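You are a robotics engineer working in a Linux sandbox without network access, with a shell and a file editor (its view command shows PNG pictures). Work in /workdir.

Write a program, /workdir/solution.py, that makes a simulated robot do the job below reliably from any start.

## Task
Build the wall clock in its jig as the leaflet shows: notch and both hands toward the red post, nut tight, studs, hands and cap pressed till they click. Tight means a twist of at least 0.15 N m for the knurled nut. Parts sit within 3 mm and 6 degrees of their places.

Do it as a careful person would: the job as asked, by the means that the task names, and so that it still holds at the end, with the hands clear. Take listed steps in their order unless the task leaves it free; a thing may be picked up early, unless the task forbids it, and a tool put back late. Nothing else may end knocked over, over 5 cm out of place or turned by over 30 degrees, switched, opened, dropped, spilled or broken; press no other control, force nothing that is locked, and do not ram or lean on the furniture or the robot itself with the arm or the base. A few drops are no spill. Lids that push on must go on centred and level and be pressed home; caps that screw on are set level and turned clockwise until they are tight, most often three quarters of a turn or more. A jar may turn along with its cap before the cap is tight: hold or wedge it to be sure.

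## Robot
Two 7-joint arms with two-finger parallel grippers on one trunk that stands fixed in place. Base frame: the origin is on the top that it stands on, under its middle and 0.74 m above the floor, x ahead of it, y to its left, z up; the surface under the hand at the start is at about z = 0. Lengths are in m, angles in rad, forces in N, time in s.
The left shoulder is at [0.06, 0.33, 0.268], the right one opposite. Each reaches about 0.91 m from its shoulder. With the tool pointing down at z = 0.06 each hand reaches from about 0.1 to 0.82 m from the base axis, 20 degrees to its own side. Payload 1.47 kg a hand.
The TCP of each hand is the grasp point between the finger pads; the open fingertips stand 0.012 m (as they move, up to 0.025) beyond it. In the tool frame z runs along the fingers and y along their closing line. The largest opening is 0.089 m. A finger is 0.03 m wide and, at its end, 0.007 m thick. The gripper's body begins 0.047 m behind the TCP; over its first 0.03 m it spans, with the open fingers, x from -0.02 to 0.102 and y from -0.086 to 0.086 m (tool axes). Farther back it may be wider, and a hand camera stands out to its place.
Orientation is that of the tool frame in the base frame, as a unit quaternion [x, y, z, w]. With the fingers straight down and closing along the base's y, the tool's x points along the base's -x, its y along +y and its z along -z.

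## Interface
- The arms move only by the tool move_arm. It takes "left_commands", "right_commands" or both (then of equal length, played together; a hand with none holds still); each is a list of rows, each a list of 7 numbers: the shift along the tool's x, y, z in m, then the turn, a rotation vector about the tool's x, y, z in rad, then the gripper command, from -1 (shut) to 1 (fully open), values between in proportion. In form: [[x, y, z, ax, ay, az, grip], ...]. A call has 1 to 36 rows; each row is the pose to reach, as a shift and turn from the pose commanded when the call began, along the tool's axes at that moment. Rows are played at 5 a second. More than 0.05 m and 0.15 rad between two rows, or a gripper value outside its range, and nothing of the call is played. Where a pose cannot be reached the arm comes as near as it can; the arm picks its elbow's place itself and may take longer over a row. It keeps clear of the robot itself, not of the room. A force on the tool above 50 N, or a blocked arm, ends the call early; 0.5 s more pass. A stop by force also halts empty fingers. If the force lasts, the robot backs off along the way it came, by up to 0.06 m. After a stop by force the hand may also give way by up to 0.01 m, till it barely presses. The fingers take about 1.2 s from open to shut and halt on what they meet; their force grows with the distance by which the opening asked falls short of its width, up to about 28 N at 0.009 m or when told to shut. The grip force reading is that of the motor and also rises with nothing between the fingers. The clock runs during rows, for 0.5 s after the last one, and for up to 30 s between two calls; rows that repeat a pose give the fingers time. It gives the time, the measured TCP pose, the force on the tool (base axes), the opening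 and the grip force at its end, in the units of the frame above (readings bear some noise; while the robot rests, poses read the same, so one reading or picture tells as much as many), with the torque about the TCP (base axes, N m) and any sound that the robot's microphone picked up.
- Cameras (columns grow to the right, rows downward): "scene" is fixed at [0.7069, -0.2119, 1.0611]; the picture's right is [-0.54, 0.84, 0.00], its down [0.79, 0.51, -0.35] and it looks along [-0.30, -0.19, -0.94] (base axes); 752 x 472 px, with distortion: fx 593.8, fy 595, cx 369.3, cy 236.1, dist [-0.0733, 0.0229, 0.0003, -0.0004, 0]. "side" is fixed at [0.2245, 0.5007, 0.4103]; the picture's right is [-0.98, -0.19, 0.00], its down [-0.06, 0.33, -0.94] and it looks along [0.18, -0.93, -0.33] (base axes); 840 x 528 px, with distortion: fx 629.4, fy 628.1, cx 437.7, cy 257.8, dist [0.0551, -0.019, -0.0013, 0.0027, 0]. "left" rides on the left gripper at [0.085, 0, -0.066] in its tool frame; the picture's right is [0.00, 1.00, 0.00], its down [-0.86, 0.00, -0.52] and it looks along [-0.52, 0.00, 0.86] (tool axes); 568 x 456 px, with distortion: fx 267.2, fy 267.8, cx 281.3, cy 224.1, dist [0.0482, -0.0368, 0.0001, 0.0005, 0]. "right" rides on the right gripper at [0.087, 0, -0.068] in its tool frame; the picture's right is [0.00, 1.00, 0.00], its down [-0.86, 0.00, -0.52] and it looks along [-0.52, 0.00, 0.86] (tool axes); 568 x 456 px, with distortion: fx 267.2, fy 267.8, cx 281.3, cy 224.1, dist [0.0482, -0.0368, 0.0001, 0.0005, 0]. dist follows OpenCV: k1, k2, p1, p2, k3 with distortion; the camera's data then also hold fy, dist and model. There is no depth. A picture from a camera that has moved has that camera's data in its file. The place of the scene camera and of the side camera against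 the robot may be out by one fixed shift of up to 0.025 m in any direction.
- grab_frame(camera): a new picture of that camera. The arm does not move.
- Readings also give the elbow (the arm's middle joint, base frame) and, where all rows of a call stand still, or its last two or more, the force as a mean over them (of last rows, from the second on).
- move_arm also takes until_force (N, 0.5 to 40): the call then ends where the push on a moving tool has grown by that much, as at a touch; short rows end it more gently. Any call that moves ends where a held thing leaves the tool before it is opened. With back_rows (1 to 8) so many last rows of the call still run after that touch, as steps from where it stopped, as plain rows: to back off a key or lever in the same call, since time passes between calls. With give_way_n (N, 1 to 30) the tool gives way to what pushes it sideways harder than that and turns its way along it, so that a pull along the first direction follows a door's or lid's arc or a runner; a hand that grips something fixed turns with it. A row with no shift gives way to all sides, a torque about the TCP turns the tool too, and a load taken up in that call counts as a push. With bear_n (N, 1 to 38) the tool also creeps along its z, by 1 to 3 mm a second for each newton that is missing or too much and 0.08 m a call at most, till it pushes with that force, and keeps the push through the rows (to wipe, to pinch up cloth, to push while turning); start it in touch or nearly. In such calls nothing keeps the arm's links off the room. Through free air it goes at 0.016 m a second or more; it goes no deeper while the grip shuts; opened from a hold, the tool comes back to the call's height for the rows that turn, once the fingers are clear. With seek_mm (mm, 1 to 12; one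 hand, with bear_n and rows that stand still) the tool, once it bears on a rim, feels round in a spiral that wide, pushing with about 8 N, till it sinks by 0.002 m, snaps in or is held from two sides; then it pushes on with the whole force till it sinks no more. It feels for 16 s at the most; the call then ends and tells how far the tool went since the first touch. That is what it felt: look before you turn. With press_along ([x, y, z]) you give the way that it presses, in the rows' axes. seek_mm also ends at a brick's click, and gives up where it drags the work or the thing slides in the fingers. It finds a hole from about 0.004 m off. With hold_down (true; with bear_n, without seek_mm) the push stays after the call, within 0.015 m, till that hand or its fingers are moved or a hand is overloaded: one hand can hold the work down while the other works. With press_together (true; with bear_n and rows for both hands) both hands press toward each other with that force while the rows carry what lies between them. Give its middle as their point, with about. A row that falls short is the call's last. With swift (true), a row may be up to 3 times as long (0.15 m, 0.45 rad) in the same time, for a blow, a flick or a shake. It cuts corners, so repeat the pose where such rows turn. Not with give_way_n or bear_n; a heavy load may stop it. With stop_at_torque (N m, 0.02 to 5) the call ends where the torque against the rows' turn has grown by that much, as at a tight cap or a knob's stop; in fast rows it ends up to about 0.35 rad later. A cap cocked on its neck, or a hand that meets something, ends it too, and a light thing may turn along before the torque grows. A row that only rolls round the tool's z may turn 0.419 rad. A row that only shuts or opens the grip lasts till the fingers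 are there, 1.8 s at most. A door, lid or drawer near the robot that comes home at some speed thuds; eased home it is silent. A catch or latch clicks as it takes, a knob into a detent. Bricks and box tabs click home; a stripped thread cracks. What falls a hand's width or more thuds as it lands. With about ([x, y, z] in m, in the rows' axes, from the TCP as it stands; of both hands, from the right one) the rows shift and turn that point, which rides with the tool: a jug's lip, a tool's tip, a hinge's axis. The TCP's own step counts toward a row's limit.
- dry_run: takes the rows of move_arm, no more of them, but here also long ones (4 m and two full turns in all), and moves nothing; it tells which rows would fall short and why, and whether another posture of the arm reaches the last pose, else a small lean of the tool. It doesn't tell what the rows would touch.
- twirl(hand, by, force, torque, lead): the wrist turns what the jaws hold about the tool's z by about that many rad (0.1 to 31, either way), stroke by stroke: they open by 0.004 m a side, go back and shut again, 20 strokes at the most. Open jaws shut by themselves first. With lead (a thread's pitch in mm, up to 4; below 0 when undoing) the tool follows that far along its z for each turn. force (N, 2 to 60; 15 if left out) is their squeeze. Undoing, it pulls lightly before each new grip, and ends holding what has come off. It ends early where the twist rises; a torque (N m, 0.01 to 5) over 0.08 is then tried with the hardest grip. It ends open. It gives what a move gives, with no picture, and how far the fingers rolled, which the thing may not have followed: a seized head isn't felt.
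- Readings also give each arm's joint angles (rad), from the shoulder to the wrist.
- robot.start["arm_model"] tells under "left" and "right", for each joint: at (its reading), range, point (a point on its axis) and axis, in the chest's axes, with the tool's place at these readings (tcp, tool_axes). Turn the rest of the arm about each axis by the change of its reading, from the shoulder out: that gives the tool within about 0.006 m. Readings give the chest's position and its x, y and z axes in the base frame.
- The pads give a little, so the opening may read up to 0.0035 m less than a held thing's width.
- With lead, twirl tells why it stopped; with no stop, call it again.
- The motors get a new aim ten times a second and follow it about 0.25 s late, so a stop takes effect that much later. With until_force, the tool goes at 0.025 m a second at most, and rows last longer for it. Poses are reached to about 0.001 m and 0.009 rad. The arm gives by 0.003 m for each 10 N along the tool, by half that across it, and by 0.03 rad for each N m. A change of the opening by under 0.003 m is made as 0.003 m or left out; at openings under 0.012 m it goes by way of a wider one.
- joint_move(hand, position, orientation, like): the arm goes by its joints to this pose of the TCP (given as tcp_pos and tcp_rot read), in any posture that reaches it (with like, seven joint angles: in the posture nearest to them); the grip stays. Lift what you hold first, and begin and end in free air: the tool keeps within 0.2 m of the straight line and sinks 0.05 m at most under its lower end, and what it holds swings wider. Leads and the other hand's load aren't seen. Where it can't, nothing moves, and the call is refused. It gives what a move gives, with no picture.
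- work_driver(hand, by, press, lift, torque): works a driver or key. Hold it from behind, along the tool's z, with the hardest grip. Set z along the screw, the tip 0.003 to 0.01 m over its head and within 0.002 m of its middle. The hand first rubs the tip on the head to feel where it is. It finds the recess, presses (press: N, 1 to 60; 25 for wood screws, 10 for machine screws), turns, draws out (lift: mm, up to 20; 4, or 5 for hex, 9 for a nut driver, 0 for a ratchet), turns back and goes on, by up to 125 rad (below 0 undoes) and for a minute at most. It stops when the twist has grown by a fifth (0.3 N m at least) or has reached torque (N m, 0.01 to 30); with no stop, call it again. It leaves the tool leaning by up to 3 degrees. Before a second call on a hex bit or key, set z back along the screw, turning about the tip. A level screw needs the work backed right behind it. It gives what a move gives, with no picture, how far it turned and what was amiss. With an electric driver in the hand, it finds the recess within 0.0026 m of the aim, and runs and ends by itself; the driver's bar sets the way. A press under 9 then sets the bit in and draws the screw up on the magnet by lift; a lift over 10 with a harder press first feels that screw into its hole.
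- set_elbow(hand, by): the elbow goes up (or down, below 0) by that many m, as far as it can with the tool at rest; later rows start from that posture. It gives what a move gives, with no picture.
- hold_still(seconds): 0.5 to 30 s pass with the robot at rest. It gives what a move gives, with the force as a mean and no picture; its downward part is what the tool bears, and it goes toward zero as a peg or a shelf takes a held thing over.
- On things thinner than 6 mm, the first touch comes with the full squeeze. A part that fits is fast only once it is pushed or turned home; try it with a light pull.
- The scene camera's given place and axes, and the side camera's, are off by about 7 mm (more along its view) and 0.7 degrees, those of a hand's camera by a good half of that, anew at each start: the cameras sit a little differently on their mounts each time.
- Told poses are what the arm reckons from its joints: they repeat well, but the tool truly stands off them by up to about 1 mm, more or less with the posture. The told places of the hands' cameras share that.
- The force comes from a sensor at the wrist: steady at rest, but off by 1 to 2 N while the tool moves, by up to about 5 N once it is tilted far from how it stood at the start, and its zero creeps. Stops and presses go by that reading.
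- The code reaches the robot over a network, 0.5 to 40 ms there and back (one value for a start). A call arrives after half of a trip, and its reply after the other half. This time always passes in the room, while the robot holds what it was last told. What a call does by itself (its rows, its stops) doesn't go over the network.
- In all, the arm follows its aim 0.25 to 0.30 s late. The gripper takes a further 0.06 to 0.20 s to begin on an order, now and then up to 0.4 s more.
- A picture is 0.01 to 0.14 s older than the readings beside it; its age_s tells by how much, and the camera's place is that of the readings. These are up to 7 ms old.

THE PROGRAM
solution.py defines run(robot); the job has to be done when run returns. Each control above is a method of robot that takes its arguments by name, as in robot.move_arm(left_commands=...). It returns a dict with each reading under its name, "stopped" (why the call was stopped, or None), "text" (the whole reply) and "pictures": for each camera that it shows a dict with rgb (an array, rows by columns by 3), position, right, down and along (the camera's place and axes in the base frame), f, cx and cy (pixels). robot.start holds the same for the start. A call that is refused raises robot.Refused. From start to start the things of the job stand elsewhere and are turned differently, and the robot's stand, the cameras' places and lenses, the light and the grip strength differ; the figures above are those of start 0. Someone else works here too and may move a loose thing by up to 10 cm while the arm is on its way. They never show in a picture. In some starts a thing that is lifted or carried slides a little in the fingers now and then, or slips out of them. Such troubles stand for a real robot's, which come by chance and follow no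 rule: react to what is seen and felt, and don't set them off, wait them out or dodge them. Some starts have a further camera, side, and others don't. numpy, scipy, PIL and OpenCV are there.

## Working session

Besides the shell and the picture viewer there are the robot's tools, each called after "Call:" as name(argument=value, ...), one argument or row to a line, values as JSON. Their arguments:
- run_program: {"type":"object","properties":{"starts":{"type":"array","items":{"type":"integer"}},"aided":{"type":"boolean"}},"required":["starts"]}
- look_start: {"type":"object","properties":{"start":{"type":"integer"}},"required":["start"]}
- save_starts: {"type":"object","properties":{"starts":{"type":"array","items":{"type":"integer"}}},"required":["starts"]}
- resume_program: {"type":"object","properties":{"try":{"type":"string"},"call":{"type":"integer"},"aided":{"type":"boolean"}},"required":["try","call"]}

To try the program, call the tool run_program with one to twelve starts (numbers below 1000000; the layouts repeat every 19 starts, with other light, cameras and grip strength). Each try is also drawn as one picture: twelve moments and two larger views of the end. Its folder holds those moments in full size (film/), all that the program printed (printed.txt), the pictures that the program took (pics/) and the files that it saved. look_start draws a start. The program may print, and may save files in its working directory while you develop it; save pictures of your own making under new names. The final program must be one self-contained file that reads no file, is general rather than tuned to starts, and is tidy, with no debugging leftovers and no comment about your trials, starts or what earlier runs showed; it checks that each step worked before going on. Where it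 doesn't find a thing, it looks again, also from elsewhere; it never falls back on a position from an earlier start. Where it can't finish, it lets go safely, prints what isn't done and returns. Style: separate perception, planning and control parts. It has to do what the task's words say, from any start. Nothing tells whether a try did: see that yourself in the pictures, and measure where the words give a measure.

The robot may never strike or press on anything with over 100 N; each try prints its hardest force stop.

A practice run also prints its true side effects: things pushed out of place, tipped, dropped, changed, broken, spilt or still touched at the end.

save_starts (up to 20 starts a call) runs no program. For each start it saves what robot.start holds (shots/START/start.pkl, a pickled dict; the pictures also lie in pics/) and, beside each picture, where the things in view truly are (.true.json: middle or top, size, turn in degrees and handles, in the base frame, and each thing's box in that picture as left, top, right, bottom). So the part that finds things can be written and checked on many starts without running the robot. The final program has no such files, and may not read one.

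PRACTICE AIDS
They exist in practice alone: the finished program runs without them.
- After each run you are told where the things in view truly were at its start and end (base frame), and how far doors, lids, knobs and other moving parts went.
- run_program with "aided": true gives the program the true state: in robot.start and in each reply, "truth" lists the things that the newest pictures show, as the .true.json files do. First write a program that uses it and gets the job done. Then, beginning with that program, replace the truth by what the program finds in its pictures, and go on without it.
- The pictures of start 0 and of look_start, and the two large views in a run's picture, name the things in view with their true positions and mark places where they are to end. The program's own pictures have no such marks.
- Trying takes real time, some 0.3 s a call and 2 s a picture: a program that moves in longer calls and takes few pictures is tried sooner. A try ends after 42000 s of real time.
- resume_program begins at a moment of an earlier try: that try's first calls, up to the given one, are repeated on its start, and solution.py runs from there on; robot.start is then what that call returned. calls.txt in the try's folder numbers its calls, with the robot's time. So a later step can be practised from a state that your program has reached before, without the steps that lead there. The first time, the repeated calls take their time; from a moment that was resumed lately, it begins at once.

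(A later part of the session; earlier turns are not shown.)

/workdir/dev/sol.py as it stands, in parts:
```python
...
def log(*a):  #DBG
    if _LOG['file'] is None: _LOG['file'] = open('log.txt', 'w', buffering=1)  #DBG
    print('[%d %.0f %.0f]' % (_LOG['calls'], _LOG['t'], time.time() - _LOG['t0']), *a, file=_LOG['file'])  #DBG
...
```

```bash
cd /workdir && cat > dev/lg.sh <<'EOF'
#!/bin/bash
# lg.sh run [from-step] : the log without plain calls
grep -v -E '^\[[0-9 ]+\]     (move_arm|joint_move|hold_still)|  press \[|survey 0' runs/$1/log.txt | awk -v s="$2" 'BEGIN{on=(s=="")} index($0,"STEP " s " "){on=1} on' | cut -c1-${W:-190}
EOF
chmod +x dev/lg.sh; dev/lg.sh 023_start0
```

```text
[0 0 0] STEP 0 finding the jig and the parts
[0 0 1] jig 1.079612868539411 [ 0.46  -0.425] -130.0
[18 21 18] calib [ 2.06 -3.86  2.28] [-0.2882 -0.2936 -0.0976] [ 464.6  -427.48    0.  ] -135.10404223915666 0.9256383940878348
[58 84 57] calib [ 1.78 -3.86  2.35] [-0.2611 -0.197  -0.2579] [ 464.56 -427.68    0.  ] -134.9164029970505 0.9344576749145026
[58 84 58] leaflet [213.95   8.93   0.  ] 0.6124031007751938
[58 84 59] board [ -29.55 -289.47   -0.  ] 0.8133595284872298
[58 84 60] face [ -6.1  238.51  47.63] -30.681748649141195 0.9286209286209286
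[58 84 62] found nut [145.58 -50.57   3.45] [-0.014  -0.0039  0.9999] 0.048267230078329816
[58 84 63] found stud [ 259.47 -407.08    5.92] [ 0.662  -0.7489 -0.0297] 0.03435182646866992
[58 84 64] found stud [ 332.41 -420.      5.64] [-0.878   0.4776 -0.0331] 0.059521463673965325
[58 84 66] found stud [ 523.64 -252.45    6.22] [ 0.9628  0.268  -0.0353] 0.09383406961474013
[58 84 67] found stud [ 417.04 -112.96    5.77] [-0.458  -0.8884 -0.0299] 0.04985361984532063
[58 84 68] found cap [ 197.27 -318.22    5.22] [-0. -0.  1.] 0.0
[58 84 68] missing []
[58 84 68] STEP 1 making room
[64 102 78] face [ -6.06 238.24  47.02] [  0.2685   0.0373 -30.6715] 0.8992
[64 102 78]     TRUTH poured clock face minus expected: tool [-1.1  1.2  1. ] jig [ 1.4 -0.8 -1. ] yaw 0 tilt 0 0 [0.04, 0.046]
[64 102 81] turn [np.int64(0), np.int64(0), np.int64(2), np.int64(0), np.int64(6), np.int64(0), np.int64(8), np.int64(0), np.int64(2), np.int64(0), np.int64(0), np.int64(0), np.int64(0), np.
[76 123 95] face [ -6.87 242.51  47.13] [ 0.0598 -0.0131 21.5629] 0.9046875
[76 123 95]     TRUTH poured clock face minus expected: tool [-1.9 -1.1  1. ] jig [ 1.5 -1.6 -1.1] yaw 0 tilt 0 0 [0.04, 0.046]
[76 123 96] pinch 195.0 -1 [0.1298 0.1446 0.2437 0.2528 2.1181]
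[83 131 102] inspect stud 2 [-0.76  0.13 -0.14] [-0.8754  0.4805 -0.0524] 0.03112821892688579
[83 131 102]     TRUTH hour stud minus expected: tool [-0.4  0.1 -0.3] jig [-0.  -0.4  0.3] yaw -114 tilt 92 93 [0.0, 0.012]
[90 139 108] relocate [0.29 0.01 0.76] [-0.1067 -0.2247 -0.2785] 0.02656185758296732
[90 139 108]     TRUTH hour stud minus expected: tool [-0.6  0.   0.4] jig [ 0.2 -0.6 -0.4] yaw -112 tilt 92 93 [0.0, 0.012]
[92 143 110]   take: touched True short -2.18
[95 146 112]   held [ 5.29  0.52 20.08] 12.2
[103 161 126] STEP 2 the hanger
[112 173 133] part hanger [ 0.74 -0.3   0.63] -0.15315222863043318 0.9360902255639098
[112 173 133]     TRUTH steel hanger minus expected: tool [0.5 1.3 0.6] jig [ 1.3  0.5 -0.6] yaw 0 tilt 0 0 [0.022, 0.024]
[116 178 136]   take: touched False short 0.22
[118 181 139]   held [20.98 -0.35 22.65] 20.1
[121 183 142] in hand hanger [-1.05 -0.13  0.64] [0.0203 0.1294 0.0304] 0.7111111111111111
[121 183 142]     TRUTH steel hanger minus expected: tool [-0.6  0.7  0.7] jig [ 0.7 -0.6 -0.7] yaw 0 tilt 0 0 [0.057, 0.059]
[122 183 142] scene [  2.19 -15.25  12.58] -0.6547041425598562 0.9125874125874126 0.9125874125874126
[132 194 156] shaft [-0.21 -0.15 -2.04] 0.7404580152671756 2
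[134 195 157] in hand hanger [-1.1   0.33 -0.16] [-0.0471  0.0522 -0.0495] 0.6206896551724138
[134 195 157]     TRUTH steel hanger minus expected: tool [-2.1 -0.5  1.1] jig [ 2.1 -0.5 -1.1] yaw 0 tilt 0 0 [0.126, 0.128]
[139 206 169]   insert hanger offset [-0.28 -0.1 ] -0.16 stop 67.66 True
[143 210 172] seated hanger [0.37 0.87 1.71] 0.8141659391879167 0.952
[143 210 172]     TRUTH steel hanger minus expected: tool [-1.8  0.7 -2. ] jig [1.8 0.7 2. ] yaw 1 tilt 10 0 [0.061, 0.066]
[143 210 172] STEP 3 the rubber washer
[151 218 178] part rubber washer [-0.18  0.03  1.02] -1.822866311812835e-12 0.7727272727272727
[151 218 178]     TRUTH rubber washer minus expected: tool [-1.  -0.9  0.5] jig [ 1.  -0.9 -0.5] yaw 0 tilt 0 0 [0.022, 0.025]
[153 222 180]   take: touched False short 0.52
[155 224 182]   held [-0.02  0.11 22.48] 20.9
[158 226 185] in hand rubber washer [ 0.77  0.16 -0.88] [ 0.0555 -0.2824  0.    ] 0.4090909090909091
[158 226 185]     TRUTH rubber washer minus expected: tool [-1.4  0.1  0.4] jig [ 1.4  0.1 -0.4] yaw 0 tilt 0 0 [0.057, 0.06]
[159 226 186] scene [  2.22 -15.24  12.75] -0.6606911634918398 0.9055944055944056 0.9055944055944056
[168 235 197] shaft [-0.08  0.32 -0.57] 0.8524173027989822 2
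[170 236 199] in hand rubber washer [-0.33  0.16 -0.32] [-0.0661 -0.0086  0.    ] 0.7121212121212122
[170 236 199]     TRUTH rubber washer minus expected: tool [-1.2  0.1  0.7] jig [ 1.1 -0.4 -0.7] yaw 0 tilt 0 0 [0.127, 0.13]
[175 245 209]   insert rubber washer offset [-0.29 -0.22] 0.2 stop 84.82 True
[176 263 244]   seek [4.05 0.4 ] 67.02
[180 267 248] seated rubber washer [ 0.64 -0.03  0.78] 3.2361186176272407e-13 0.8064516129032258
[180 267 248]     TRUTH rubber washer minus expected: tool [-2.1  0.6  0.5] jig [ 2.1 -0.5 -0.5] yaw -51 tilt 0 0 [0.063, 0.066]
[180 267 248] STEP 4 the clock face
[186 275 256] face [ -6.73 242.14  47.24] [ 0.2289  0.0395 21.6514] 0.9340836012861736
[186 275 256]     TRUTH poured clock face minus expected: tool [-0.9  1.6  1.2] jig [ 1.4 -1.2 -1.2] yaw 0 tilt 0 0 [0.04, 0.046]
[186 275 256] pinch 195.0 1 [0.0928 0.1771 0.2367 0.3261 2.0848]
[197 295 271] held face [-0.38 -0.14 -0.  ] -0.18755509943852045 0.9659442724458205 at [ -0.28   0.55 121.28]
[197 295 271]     TRUTH poured clock face minus expected: tool [-1.  -1.3  0.3] jig [ 0.5 -0.9 -1.3] yaw 0 tilt 1 0 [0.113, 0.122]
[199 304 278]   insert clock face offset [0.1  0.18] 0.19 stop 66.0 True
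[209 317 286] dial [-0.09  0.76 72.4 ] [ 0.2445 -0.0538 -0.2202] 0.9011725293132329
[209 317 286]     TRUTH poured clock face minus expected: tool [1.2 0.6 1.5] jig [ 1.4 -0.2 -1.4] yaw 0 tilt 0 0 [0.065, 0.071]
[209 317 286] STEP 5 the brass washer
[216 325 291] part brass washer [-0.1  -0.29  0.82] -1.1782016805038377e-13 0.9459459459459459
[216 325 291]     TRUTH brass washer minus expected: tool [1.2 0.2 0.8] jig [ 1.2 -0.2 -0.8] yaw 0 tilt 0 0 [0.022, 0.024]
[221 332 295]   take: touched False short -0.18
[223 334 297]   held [ 0.17  0.45 20.98] 20.1
[226 336 300] in hand brass washer [ 1.71 -0.05 -1.32] [0.0295 0.819  0.    ] 0.703125
[226 336 300]     TRUTH brass washer minus expected: tool [ 0.4 -0.1  0.9] jig [ 0.4  0.1 -0.9] yaw 0 tilt 0 0 [0.057, 0.059]
[235 346 311] shaft [ 0.44 -0.01  0.45] 0.7634408602150538 2
[237 347 312] in hand brass washer [ 1.32  0.1  -1.11] [-0.0295  0.4109 -0.    ] 0.7301587301587301
[237 347 312]     TRUTH brass washer minus expected: tool [0.7 0.8 0.9] jig [ 0.7 -0.8 -0.9] yaw 0 tilt 0 0 [0.126, 0.128]
[243 358 323]   insert brass washer offset [-0.31 -0.03] -0.06 stop 85.02 True
[244 365 343]   seek [ 0.88 -1.75] 76.42
[248 368 350] seated brass washer [ 0.46 -1.15  0.92] -2.6483870882362725e-14 0.9661016949152542
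[248 368 350]     TRUTH brass washer minus expected: tool [1.6 1.6 1. ] jig [ 1.6 -1.6 -1. ] yaw 0 tilt 0 0 [0.071, 0.073]
[248 368 350] STEP 6 putting the nut on
[255 377 356] inspect nut 2 [ 0.21 -0.21  1.32] [ 0.0091 -0.0135  0.9999] 0.038610169871821226
[255 377 356]     TRUTH knurled nut minus expected: tool [-1.2 -0.3 -0.1] jig [0.7 1.  0.2] yaw 179 tilt 0 1 [0.0, 0.009]
[262 386 362] relocate [ 0.17  0.18 -0.06] [ 0.8402  0.0864 -0.0065] 0.024001469658544636
[262 386 362]     TRUTH knurled nut minus expected: tool [-1.2 -0.6 -0.3] jig [0.9 1.  0.3] yaw 179 tilt 0 2 [0.0, 0.009]
[266 392 365]   take: touched True short -2.08
[269 395 367]   held [-0.   -0.35 25.98] 24.7
[280 408 379] shaft [ 0.2  -0.64  0.13] 0.8105263157894737 2
[282 409 380]     TRUTH knurled nut minus expected: tool [-1.  -0.3  0.5] jig [ 1.  -0.3 -0.4] yaw -121 tilt 2 0 [0.126, 0.136]
[284 416 385]   insert nut offset [ 0.22 -0.09] -0.01 stop 85.23 True
[285 419 392]   seek [ 0.75 -0.04] 77.83
[285 419 392] STEP 7 tightening the nut
[286 485 493]     twirl {'by': 31, 'lead': 1.0, 'torque': 0.22} p [ 465.3 -426.7  102.9]  F [0.  0.2 0. ] w 38.0 fingers rolled: 19.373 | strokes: 7
[287 547 586]     twirl {'by': 31, 'lead': 0.0, 'torque': 0.22} p [ 465.2 -426.4  101. ]  F [-0.1 -0.2  0.2] w 38.0 fingers rolled: 15.708 | strokes: 6
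[288 572 628]     twirl {'by': 31, 'lead': 0.0, 'torque': 0.22} p [ 464.5 -426.2  100.7]  F [-0.1 -0.1  0.2] w 37.6 fingers rolled: 2.321 | strokes: 3 | stopped: the twist at the wrist rose 
[291 575 635] nut check True stopped in row 4 (right hand): the torque grew by the amount asked; the commanded pose is now the measured one [0.0884 0.058  1.3763] [-0.03 -0.07  0.03]
[295 579 639] seated nut [0.53 0.85 0.75] 3.159398910513992e-13 0.9154929577464789
[295 579 639]     TRUTH knurled nut minus expected: tool [0.9 0.7 0.5] jig [ 1.1 -0.2 -0.5] yaw -136 tilt 0 0 [0.073, 0.082]
[301 584 643] dial [-0.49  0.32 72.28] [ 0.1628 -0.0122 -0.4073] 0.8792822185970636
[301 584 643]     TRUTH poured clock face minus expected: tool [1.2 0.2 0.4] jig [ 1.1 -0.5 -0.3] yaw 0 tilt 0 0 [0.065, 0.072]
[301 584 643] STEP 8 hour stud 1
[307 591 648] inspect stud 2 [-0.36  0.62  0.35] [ 0.9718  0.2329 -0.0378] 0.04513756193161229
[307 591 648]     TRUTH hour stud minus expected: tool [1.2 1.  0.5] jig [ 1.3  0.8 -0.7] yaw -78 tilt 92 92 [0.0, 0.012]
[314 600 655] relocate [-0.11 -0.15 -0.17] [-0.0097  0.0405  0.0008] 0.03260485674023743
[314 600 655]     TRUTH hour stud minus expected: tool [-0.6  1.2  0.5] jig [ 1.1  0.8 -0.5] yaw -78 tilt 92 92 [0.0, 0.012]
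[316 604 657]   take: touched True short -0.38
[319 607 659]   held [-16.32  -0.05  20.3 ] 11.8
[323 610 663]     TRUTH hour stud minus expected: tool [-0.7  1.2  0. ] jig [ 1.2  0.7 -0. ] yaw 84 tilt 92 92 [0.058, 0.071]
[330 619 673] dial [ 0.07 -0.33 72.13] [ 0.0474  0.067  -0.2374] 0.9694656488549618
[330 619 673]     TRUTH hour stud minus expected: tool [0.  0.2 1.6] jig [1.4 0.7 0.1] yaw 91 tilt 0 0 [0.089, 0.104]
[333 624 680]   insert stud offset [0.11 0.13] -0.21 stop 72.66 True
[343 633 687]     TRUTH hour stud minus expected: tool [ 1.9  0.9 -0. ] jig [ 1.9 -0.9 -0. ] yaw 126 tilt 0 0 [0.067, 0.083]
[347 639 691]   take: touched False short 0.22
[349 641 696]   held [-0.1   0.14 27.2 ] 11.8
[354 646 701]     TRUTH hour stud minus expected: tool [1.1 0.4 0.2] jig [ 1.1 -0.4 -0.2] yaw 127 tilt 0 0 [0.114, 0.129]
[359 654 709]   insert stud offset [ 0.05 -0.06] -0.12 stop 72.8 True
[364 662 716]   press from [-0.15 -0.1   0.3 ] True
[374 672 739]     TRUTH hour stud minus expected: tool [1.  0.7 0. ] jig [ 1.  -0.8 -0. ] yaw -53 tilt 0 0 [0.066, 0.082]
[374 672 739] STEP 9 hour stud 2
[383 683 748] inspect stud 2 [-0.16 -0.12  0.03] [ 0.6616 -0.7487 -0.0423] 0.03677516934144051
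[383 683 748]     TRUTH hour stud minus expected: tool [ 0.3 -0.1  0. ] jig [ 0.3 -0.2 -0.1] yaw -109 tilt 92 92 [0.0, 0.012]
[390 692 754] relocate [-0.62  0.62 -0.16] [-0.2455 -0.0503 -2.95  ] 0.022836802804537135
[390 692 754]     TRUTH hour stud minus expected: tool [ 0.7  0.1 -0.1] jig [0.2 0.7 0.1] yaw -110 tilt 92 92 [0.0, 0.012]
[395 700 759]   take: touched True short -0.58
[398 703 761]   held [-16.33  -0.02  20.48] 11.8
[402 706 764]     TRUTH hour stud minus expected: tool [-0.1  0.9  0.3] jig [ 0.9 -0.2 -0.3] yaw 97 tilt 92 92 [0.058, 0.071]
[404 708 768] refused it found no way there; nothing moved [ 1.1   -0.244 -1.18   2.416  1.768 -0.517 -1.054] [ 0.9973  0.0184 -0.8113  2.1771  0.9742  0.2877 -0.1044]
[405 708 768] refused it found no way there; nothing moved [ 1.1   -0.244 -1.18   2.416  1.768 -0.517 -1.054] [ 1.0487 -0.1128 -0.9957  2.2965  1.3711 -0.1146 -0.5792]
[408 710 770] refused it found no way there; nothing moved [ 1.023 -0.106 -0.972  2.29   1.407 -0.103 -0.613] [ 0.9973  0.0184 -0.8113  2.1771  0.9742  0.2877 -0.1044]
[415 720 779] dial [ 0.09 -0.34 72.43] [ 0.0576  0.1015 -0.1982] 0.9776785714285714
[415 720 779]     TRUTH hour stud minus expected: tool [-0.  -0.1  0.2] jig [ 0.1  0.2 -0. ] yaw 89 tilt 1 0 [0.089, 0.104]
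[418 725 787]   insert stud offset [-0.03  0.19] -0.03 stop 72.49 True
[428 734 793]     TRUTH hour stud minus expected: tool [1.9 0.9 0. ] jig [ 1.9 -0.9 -0. ] yaw 125 tilt 0 0 [0.067, 0.083]
[433 741 797]   take: touched False short 0.12
[435 744 802]   held [ 0.01  0.21 27.2 ] 11.8
[440 748 806]     TRUTH hour stud minus expected: tool [ 1.4  0.5 -0.2] jig [ 1.4 -0.5  0.2] yaw 125 tilt 1 0 [0.113, 0.128]
[442 752 812]   insert stud offset [-0.16 -0.14] -0.01 stop 72.8 True
[447 760 819]   press from [ 0.22 -0.16  0.4 ] True
[456 769 837]     TRUTH hour stud minus expected: tool [1.4 0.6 0. ] jig [ 1.4 -0.6 -0. ] yaw -145 tilt 0 0 [0.066, 0.082]
[456 769 837] STEP 10 hour stud 3
[463 777 845] inspect stud 2 [-0.99  0.93  0.27] [-0.4849 -0.8734 -0.0448] 0.05454948144011032
[463 777 845]     TRUTH hour stud minus expected: tool [0.5 1.6 0.1] jig [ 1.5  0.8 -0.2] yaw -87 tilt 92 93 [0.0, 0.012]
[470 787 851] relocate [ 0.82  0.77 -1.12] [-0.3548  0.1222  1.4554] 0.03384777688596756
[470 787 851]     TRUTH hour stud minus expected: tool [ 2.7  0.1 -0.9] jig [2.6 0.7 0.9] yaw -87 tilt 92 92 [0.0, 0.012]
[473 792 854]   take: touched True short -0.18
[476 795 856]   held [-16.28   0.19  21.79] 12.2
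[480 798 860]     TRUTH hour stud minus expected: tool [ 2.8  0.1 -1. ] jig [2.7 0.8 1. ] yaw 136 tilt 92 92 [0.057, 0.07]
[485 804 867] dial [ 0.04 -0.55 72.15] [ 0.0031  0.1128 -0.3124] 0.9740932642487047
[485 804 867]     TRUTH hour stud minus expected: tool [ 2.2  0.2 -0.3] jig [-0.2 -0.4  2.1] yaw 87 tilt 0 0 [0.09, 0.105]
[490 811 875]   insert stud offset [0.15 0.05] -0.03 stop 73.36 True
[500 821 882]     TRUTH hour stud minus expected: tool [ 0.5  0.9 -0. ] jig [ 0.5 -0.9 -0. ] yaw 121 tilt 0 0 [0.067, 0.083]
[504 827 886]   take: touched False short 0.22
[506 830 890]   held [ 0.46 -0.47 27.2 ] 11.8
[511 835 896]     TRUTH hour stud minus expected: tool [0.6 0.3 0.4] jig [ 0.6 -0.3 -0.4] yaw 121 tilt 1 0 [0.113, 0.128]
[515 841 904]   insert stud offset [0.14 0.14] -0.16 stop 72.7 True
[523 853 913]   press from [0.41 0.07 0.3 ] True
[532 862 932]     TRUTH hour stud minus expected: tool [ 0.9  0.4 -0. ] jig [ 0.9 -0.4 -0. ] yaw 31 tilt 0 0 [0.066, 0.082]
[532 862 932] STEP 11 hour stud 4
[539 870 940] inspect stud 2 [-1.65 -0.53  0.07] [-0.5509  0.8333 -0.046 ] 0.09031547680904689
[539 870 940]     TRUTH hour stud minus expected: tool [0.8 1.1 0.8] jig [ 0.9 -0.9 -1. ] yaw -12 tilt 92 93 [-0.001, 0.013]
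[546 883 948] relocate [ 0.83 -0.72 -1.17] [ 0.0765 -0.1163 -3.0235] 0.02264151306742685
[546 883 948]     TRUTH hour stud minus expected: tool [ 1.8 -1.5 -0.2] jig [ 1.1 -2.   0.2] yaw -12 tilt 92 93 [-0.001, 0.013]
[548 886 950]   take: touched True short -0.18
[551 890 952]   held [-16.62  -0.59  20.82] 11.8
[555 893 956]     TRUTH hour stud minus expected: tool [ 1.5 -1.9  0.1] jig [ 1.4 -1.9 -0.1] yaw 149 tilt 92 93 [0.057, 0.071]
[562 904 969] dial [-0.64 -0.81 72.27] [ 0.0194  0.0871 -0.3343] 0.9573170731707317
[562 904 969]     TRUTH hour stud minus expected: tool [1.8 0.1 0.6] jig [0.5 0.2 1.8] yaw 85 tilt 0 0 [0.09, 0.106]
[572 918 984]   insert stud offset [-0.16  0.29] 0.03 stop 71.63 True
[584 934 998]   press from [ 0.78 -0.29  0.2 ] True
[595 946 1023]     TRUTH hour stud minus expected: tool [1.  1.8 0. ] jig [ 1.2 -1.6 -0. ] yaw 121 tilt 0 0 [0.066, 0.082]
[595 946 1023] STEP 12 the hour hand
[603 958 1031] part hour hand [0.55 0.48 1.05] -0.1112629269132341 0.9590163934426229
[603 958 1031]     TRUTH short hour hand minus expected: tool [1.2 0.4 0.6] jig [ 0.4  1.2 -0.6] yaw 0 tilt 0 0 [0.022, 0.029]
[606 962 1034]   take: touched False short -0.68
[608 964 1037]   held [-0.22  0.28 24.45] 14.1
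[611 967 1039] in hand hour hand [-1.14  0.12  0.86] [-0.0567  0.2061  0.0525] 0.7946428571428571
[611 967 1039]     TRUTH short hour hand minus expected: tool [0.8 0.7 1. ] jig [ 0.7  0.8 -1. ] yaw 1 tilt 1 0 [0.057, 0.065]
[613 968 1040] refused it found no way there; nothing moved [ 1.819 -0.628 -1.368  2.571  2.321 -0.906 -1.283] [ 0.792  -0.3516 -0.6845  2.4661  1.1605 -0.0252 -1.1529]
[615 969 1042] refused it found no way there; nothing moved [ 1.323 -0.503 -1.038  2.524  1.714 -0.482 -1.194] [ 0.792  -0.3516 -0.6845  2.4661  1.1605 -0.0252 -1.1529]
[625 979 1053] shaft [-0.57 -0.5   0.25] 0.8166666666666667 2
[627 980 1054] in hand hour hand [-0.61  0.2   0.27] [-0.1385  0.4242 -0.031 ] 0.8839285714285714
[627 980 1054]     TRUTH short hour hand minus expected: tool [0.5 0.3 0.8] jig [-0.5  0.3 -0.8] yaw 0 tilt 1 0 [0.125, 0.133]
[633 990 1064]   insert hour hand offset [ 0.08 -0.21] -0.16 stop 93.15 True
[634 997 1084]   seek [1.11 0.62] 87.55
[638 1001 1088] seated hour hand [-1.23  0.66 -0.76] 1.434245842299426 0.797752808988764
[638 1001 1088]     TRUTH short hour hand minus expected: tool [-0.2  0.3  0.5] jig [ 0.2  0.3 -0.5] yaw 2 tilt 5 0 [0.082, 0.096]
[641 1007 1093]   press from [-0.2  -0.18  0.21] True
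[649 1014 1110] seated hour hand [0.42 0.6  1.15] 2.564787701398755 1.0
[649 1014 1110]     TRUTH short hour hand minus expected: tool [-0.9  1.   0.5] jig [ 0.9  1.  -0.5] yaw 2 tilt 0 0 [0.085, 0.093]
[649 1014 1110] STEP 13 the minute hand
[658 1026 1118] part minute hand [0.79 0.46 0.5 ] -0.08797520961701003 0.948051948051948
[658 1026 1118]     TRUTH long minute hand minus expected: tool [ 1.9  0.3 -0. ] jig [0.3 1.9 0. ] yaw 0 tilt 0 0 [0.022, 0.029]
[661 1031 1121]   take: touched False short -0.78
[663 1033 1123]   held [-0.02  0.06 24.9 ] 14.1
[666 1035 1126] in hand minute hand [-0.76 -0.2  -0.16] [-0.1728  0.3945  0.4759] 0.8601398601398601
[666 1035 1126]     TRUTH long minute hand minus expected: tool [1.7 0.  0.3] jig [ 0.   1.7 -0.3] yaw 1 tilt 2 0 [0.057, 0.065]
[669 1038 1129] refused it found no way there; nothing moved [-0.48  -0.23   0.653  2.566 -1.836 -0.195 -1.874] [-0.3209 -0.1469  0.2927  2.4617 -0.93    0.3403 -1.4385]
[670 1038 1130] refused it found no way there; nothing moved [-0.48  -0.23   0.653  2.566 -1.836 -0.195 -1.874] [-0.4004 -0.1885  0.4729  2.5139 -1.383   0.0726 -1.6562]
[681 1049 1141] shaft [ 0.34  0.8  -1.6 ] 0.7272727272727273 2
[683 1050 1142] in hand minute hand [-0.73  0.11 -0.26] [-0.1372  0.1135  0.4209] 0.903448275862069
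[683 1050 1142]     TRUTH long minute hand minus expected: tool [ 0.4 -0.5  0.7] jig [-0.4 -0.5 -0.7] yaw 1 tilt 2 0 [0.125, 0.133]
[687 1056 1150]   insert minute hand offset [ 0.08 -0.1 ] 0.09 stop 100.1 True
[688 1059 1158]   seek [ 0.05 -0.74] 94.6
[692 1062 1161] seated minute hand [-1.98 -0.69 -0.87] 1.6632760955236603 0.7674418604651163
[692 1062 1161]     TRUTH long minute hand minus expected: tool [ 0.1 -0.3  0.5] jig [-0.1 -0.3 -0.5] yaw 2 tilt 5 0 [0.088, 0.103]
[696 1070 1168]   press from [ 0.71 -0.52  0.91] True
[704 1077 1184] seated minute hand [ 0.28 -0.87  0.69] -2.0100923089722786 0.8809523809523809
[704 1077 1184]     TRUTH long minute hand minus expected: tool [ 0.1 -1.7  0.5] jig [-0.1 -1.7 -0.5] yaw 0 tilt 0 0 [0.093, 0.1]
[704 1077 1184] STEP 14 the cap
[713 1088 1192] inspect cap 2 [-0.85  0.64  0.85] [-0. -0.  1.] 0.038709677419354854
[713 1088 1192]     TRUTH white cap minus expected: tool [ 0.1 -0.6  0.1] jig [ 0.6  0.  -0.1] yaw -139 tilt 0 0 [0.0, 0.011]
[719 1097 1200] TROUBLE the cap the hand met something on its way to a part
[719 1097 1200] Traceback (most recent call last):
  File "solution.py", line 2613, in run
    for shortfall in job.build(): print('Not done:', shortfall); log('NOT DONE', shortfall)  #DBG
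                     ~~~~~~~~~^^
  File "solution.py", line 2559, in build
    step()
    ~~~~^^
  File "solution.py", line 2463, in mount_cap
    self.fetch(CAP_BODY)
    ~~~~~~~~~~^^^^^^^^^^
  File "solution.py", line 2331, in fetch
    self.lay_aside(item)
    ~~~~~~~~~~~~~~^^^^^^
  File "solution.py", line 2305, in lay_aside
    if not any(self.take_item(item, shifting_grasps(item, bench.level_under(item), gap, solids), 0.0) for gap in (0.008, 0.004, 0.002)):
           ~~~^^^^^^^^^^^^^^^^^^^^^^^^^^^^^^^^^^^^^^^^^^^^^^^^^^^^^^^^^^^^^^^^^^^^^^^^^^^^^^^^^^^^^^^^^^^^^^^^^^^^^^^^^^^^^^^^^^^^^^^^^
  File "solution.py", line 2305, in <genexpr>
    if not any(self.take_item(item, shifting_grasps(item, bench.level_under(item), gap, solids), 0.0) for gap in (0.008, 0.004, 0.002)):
               ~~~~~~~~~~~~~~^^^^^^^^^^^^^^^^^^^^^^^^^^^^^^^^^^^^^^^^^^^^^^^^^^^^^^^^^^^^^^^^^^^^^^^^
  File "solution.py", line 2288, in take_item
    approached = rig.approach(grasps, item, margin) if grasps else None
                 ~~~~~~~~~~~~^^^^^^^^^^^^^^^^^^^^^^
  File "solution.py", line 1824, in approach
    raise Trouble("the hand met something on its way to a part")
<run_path>.Trouble: the hand met something on its way to a part
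```

```bash
cd /workdir && dev/lg.sh 023_start4; tail -32 runs/023_start4/log.txt | cut -c1-220 | head -14
```

```text
[0 0 0] STEP 0 finding the jig and the parts
[0 0 1] jig 1.0775879960431074 [0.49  0.395] -40.00000000000002
[19 29 22] calib [-1.02 -0.37  2.02] [-0.3269 -0.3593 -0.0651] [498.68 392.95   0.  ] -45.31476758554428 0.8875570374580122
[53 77 53] calib [-1.34 -0.41  2.01] [-0.2931 -0.1582 -0.3975] [498.71 392.75   0.  ] -44.92899211086075 0.8772271578905814
[53 77 54] leaflet [193.09   6.6    0.  ] 0.5576923076923077
[53 77 54] board [   0.31 -260.18    0.  ] 0.7368069472277889
[53 77 55] face [-32.46 179.97  46.77] 15.22878598130164 0.8886827458256029
[53 77 56] found stud [ 74.44 133.96   7.07] [-0.3291 -0.9437 -0.0339] 0.03951299461734558
[53 77 59] found nut [569.19 291.92  11.38] [ 0.4697 -0.4872  0.7362] 0.0258564298759712
[53 77 60] found stud [557.74 365.82  16.2 ] [-0.9994 -0.0278 -0.0225] 0.04040291782811691
[53 77 61] found stud [204.48 409.29   5.93] [ 0.2508 -0.9675 -0.0309] 0.14482981439552223
[53 77 62] found stud [210.61  97.5    7.16] [ 0.2508  0.9673 -0.0369] 0.059595026121097884
[53 77 63] found cap [470.36 197.06   5.85] [0. 0. 1.] 0.004301075268817201
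[53 77 63] missing []
[53 77 63] STEP 1 making room
[59 96 76] face [-32.91 180.04  46.22] [-0.103  -0.0318 15.1998] 0.9463414634146341
[59 96 76]     TRUTH poured clock face minus expected: tool [0.6 0.2 0.3] jig [ 0.6 -0.  -0.2] yaw 0 tilt 0 0 [0.04, 0.046]
[59 96 78] pinch 165.0 1 [0.0784 0.08   0.0829 0.0848 0.0862]
[68 108 85] inspect nut 2 [ 0.49 -1.7   0.03] [ 0.0187 -0.0169  0.9997] 0.06802798934123624
[68 108 85]     TRUTH knurled nut minus expected: tool [-0.7 -1.8  0.5] jig [-1.7  0.8 -0.4] yaw -118 tilt 37 1 [-0.002, 0.024]
[75 117 91] relocate [0.17 0.38 0.72] [ 2.3645  0.8641 -0.0297] 0.07155676946109785
[75 117 91]     TRUTH knurled nut minus expected: tool [-1.8 -0.5  1.1] jig [-1.8  0.5 -1.1] yaw -118 tilt 37 4 [-0.002, 0.024]
[77 122 94]   take: touched True short -5.48
[80 125 96]   held [-10.42  -0.21  18.09] 24.0
[95 148 115] inspect stud 2 [ 0.16 -0.03  0.78] [-0.9987 -0.0111 -0.0499] 0.02071247895493703
[95 148 115]     TRUTH hour stud minus expected: tool [-0.6 -0.6  1.2] jig [-0.8 -0.5 -1.1] yaw -62 tilt 92 93 [0.01, 0.022]
[104 159 123] relocate [0.07 0.57 0.3 ] [-0.1183  0.3518  2.2887] 0.03205537166062167
[104 159 123]     TRUTH hour stud minus expected: tool [-0.3 -1.   1.4] jig [-0.5 -0.9 -1.4] yaw -59 tilt 92 93 [0.01, 0.022]
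[106 163 125]   take: touched True short -2.98
[109 166 127]   held [ 5.7   1.98 18.47] 15.7
[117 180 140] STEP 2 the hanger
[125 191 147] part hanger [ 0.17 -0.01  0.73] -0.13713485853207424 0.8909774436090225
[125 191 147]     TRUTH steel hanger minus expected: tool [ 0.1 -1.6  0.7] jig [-1.6  0.1 -0.7] yaw 0 tilt 0 0 [0.022, 0.024]
[128 196 149]   take: touched False short 0.42
[130 199 154]   held [21.36  0.85 22.83] 20.0
[133 201 157] in hand hanger [-0.78  0.5   0.71] [-0.0036  0.6131  0.1634] 0.6511627906976745
[133 201 157]     TRUTH steel hanger minus expected: tool [-0.7 -0.4  1. ] jig [-0.4 -0.7 -1. ] yaw 0 tilt 0 0 [0.057, 0.058]
[134 201 158] scene [9.51 2.07 7.5 ] -0.3253337975039277 0.9380530973451328 0.9380530973451328
[143 210 168] shaft [ 0.01  0.41 -0.14] 0.7938931297709924 2
[145 211 170] in hand hanger [-0.9   0.28  0.29] [ 0.0159  0.0722 -0.4307] 0.6744186046511628
[145 211 170]     TRUTH steel hanger minus expected: tool [-1.  -0.3  0.8] jig [ 1.  -0.3 -0.8] yaw 0 tilt 0 0 [0.126, 0.128]
[146 212 171] TROUBLE the hanger the hanger slipped out of the fingers
[146 212 171] Traceback (most recent call last):
  File "solution.py", line 2613, in run
    for shortfall in job.build(): print('Not done:', shortfall); log('NOT DONE', shortfall)  #DBG
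                     ~~~~~~~~~^^
  File "solution.py", line 2559, in build
    step()
    ~~~~^^
  File "solution.py", line 2191, in <lambda>
    ("the hanger", lambda: self.lay_on(HANGER)),
                           ~~~~~~~~~~~^^^^^^^^
  File "solution.py", line 2382, in lay_on
    self.thread(part, part.seat + 0.003)
    ~~~~~~~~~~~^^^^^^^^^^^^^^^^^^^^^^^^^
  File "solution.py", line 2369, in thread
    rig.insert(bench.shaft @ flat_pose(0, 0, turn, part.seat), search, SHAFT_TIP + 0.003, seek=part is not HANGER)
    ~~~~~~~~~~^^^^^^^^^^^^^^^^^^^^^^^^^^^^^^^^^^^^^^^^^^^^^^^^^^^^^^^^^^^^^^^^^^^^^^^^^^^^^^^^^^^^^^^^^^^^^^^^^^^^
  File "solution.py", line 1885, in insert
    self.check_load()
    ~~~~~~~~~~~~~~~^^
  File "solution.py", line 1859, in check_load
    raise Trouble(f"the {name} slipped out of the fingers")
<run_path>.Trouble: the hanger slipped out of the fingers

[140 208 165]     move_arm  p [556.2 398.7 154.5]  F [-0.1 -0.1 -0.4] w 20.0 
[141 209 167]     hold_still {'seconds': 0.5} p [555.9 399.4 154.6]  F [ 0.3  0.1 -0.1] w 20.0 
[143 210 168]     move_arm  p [513.7 377.7 150.2]  F [ 0.6 -0.1  0.1] w 20.0 
[143 210 168] shaft [ 0.01  0.41 -0.14] 0.7938931297709924 2
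[144 211 169]     hold_still {'seconds': 0.5} p [513.7 377.7 149.7]  F [ 0.1  0.  -0.3] w 20.0 
[145 211 170] in hand hanger [-0.9   0.28  0.29] [ 0.0159  0.0722 -0.4307] 0.6744186046511628
[145 211 170]     TRUTH steel hanger minus expected: tool [-1.  -0.3  0.8] jig [ 1.  -0.3 -0.8] yaw 0 tilt 0 0 [0.126, 0.128]
[146 212 171]     move_arm  p [514.1 377.8 130.9]  F [0.3 0.1 0.1] w 0.0 stopped in row 3 (left hand): the held thing left the tool; the commanded pose is now the measured one
[146 212 171] TROUBLE the hanger the hanger slipped out of the fingers
[146 212 171] Traceback (most recent call last):
  File "solution.py", line 2613, in run
    for shortfall in job.build(): print('Not done:', shortfall); log('NOT DONE', shortfall)  #DBG
                     ~~~~~~~~~^^
  File "solution.py", line 2559, in build
```

```bash
cd /workdir && wc -l src/*.py && ls dev runs | head -100
```

```text
   176 src/00_head.py
   181 src/10_models.py
   341 src/20_perception.py
   153 src/22_silhouettes.py
   192 src/24_search.py
   187 src/30_planning.py
   124 src/32_bench.py
   192 src/34_grasps.py
   169 src/40_control.py
   208 src/45_rig.py
   212 src/47_scout.py
   438 src/50_job.py
    42 src/60_debug.py
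  2615 total
dev:
B0.pkl
aid.py
aid2.py
build.py
cal.pkl
cam.py
dv.py
e1.py
e10.py
e11.py
e12.py
e13.py
e14.py
e15.py
e2.py
e3.py
e4.py
e5.py
e6.py
e7.py
e8.py
e9.py
ed.py
fake.py
lg.sh
lib0.py
mont.py
mounts.pkl
mounts2.pkl
off.py
pk.py
sol.py
strict.py
summ.py
t1.py
t10.py
t11.py
t12.py
t13.py
t14.py
t15.py
t16.py
t17.py
t18.py
t19.py
t2.py
t20.py
t21.py
t22.py
t23.py
t24.py
t3.py
t4.py
t5.py
t6.py
t7.py
t8.py
t9.py
things.pkl
truth.py

runs:
002_start0
003_start0
004_start0
005_start0
007_start0
007_start13
008_start0
009_start0
010_start0
011_start0
012_start0
013_start0
014_start0
015_start0
016_start0
017_start0
018_start0
019_start0
020_start0
021_start17
021_start4
022_start1
022_start10
022_start13
022_start14
022_start15
022_start18
022_start2
022_start25
022_start7
022_start8
023_start0
023_start4
```

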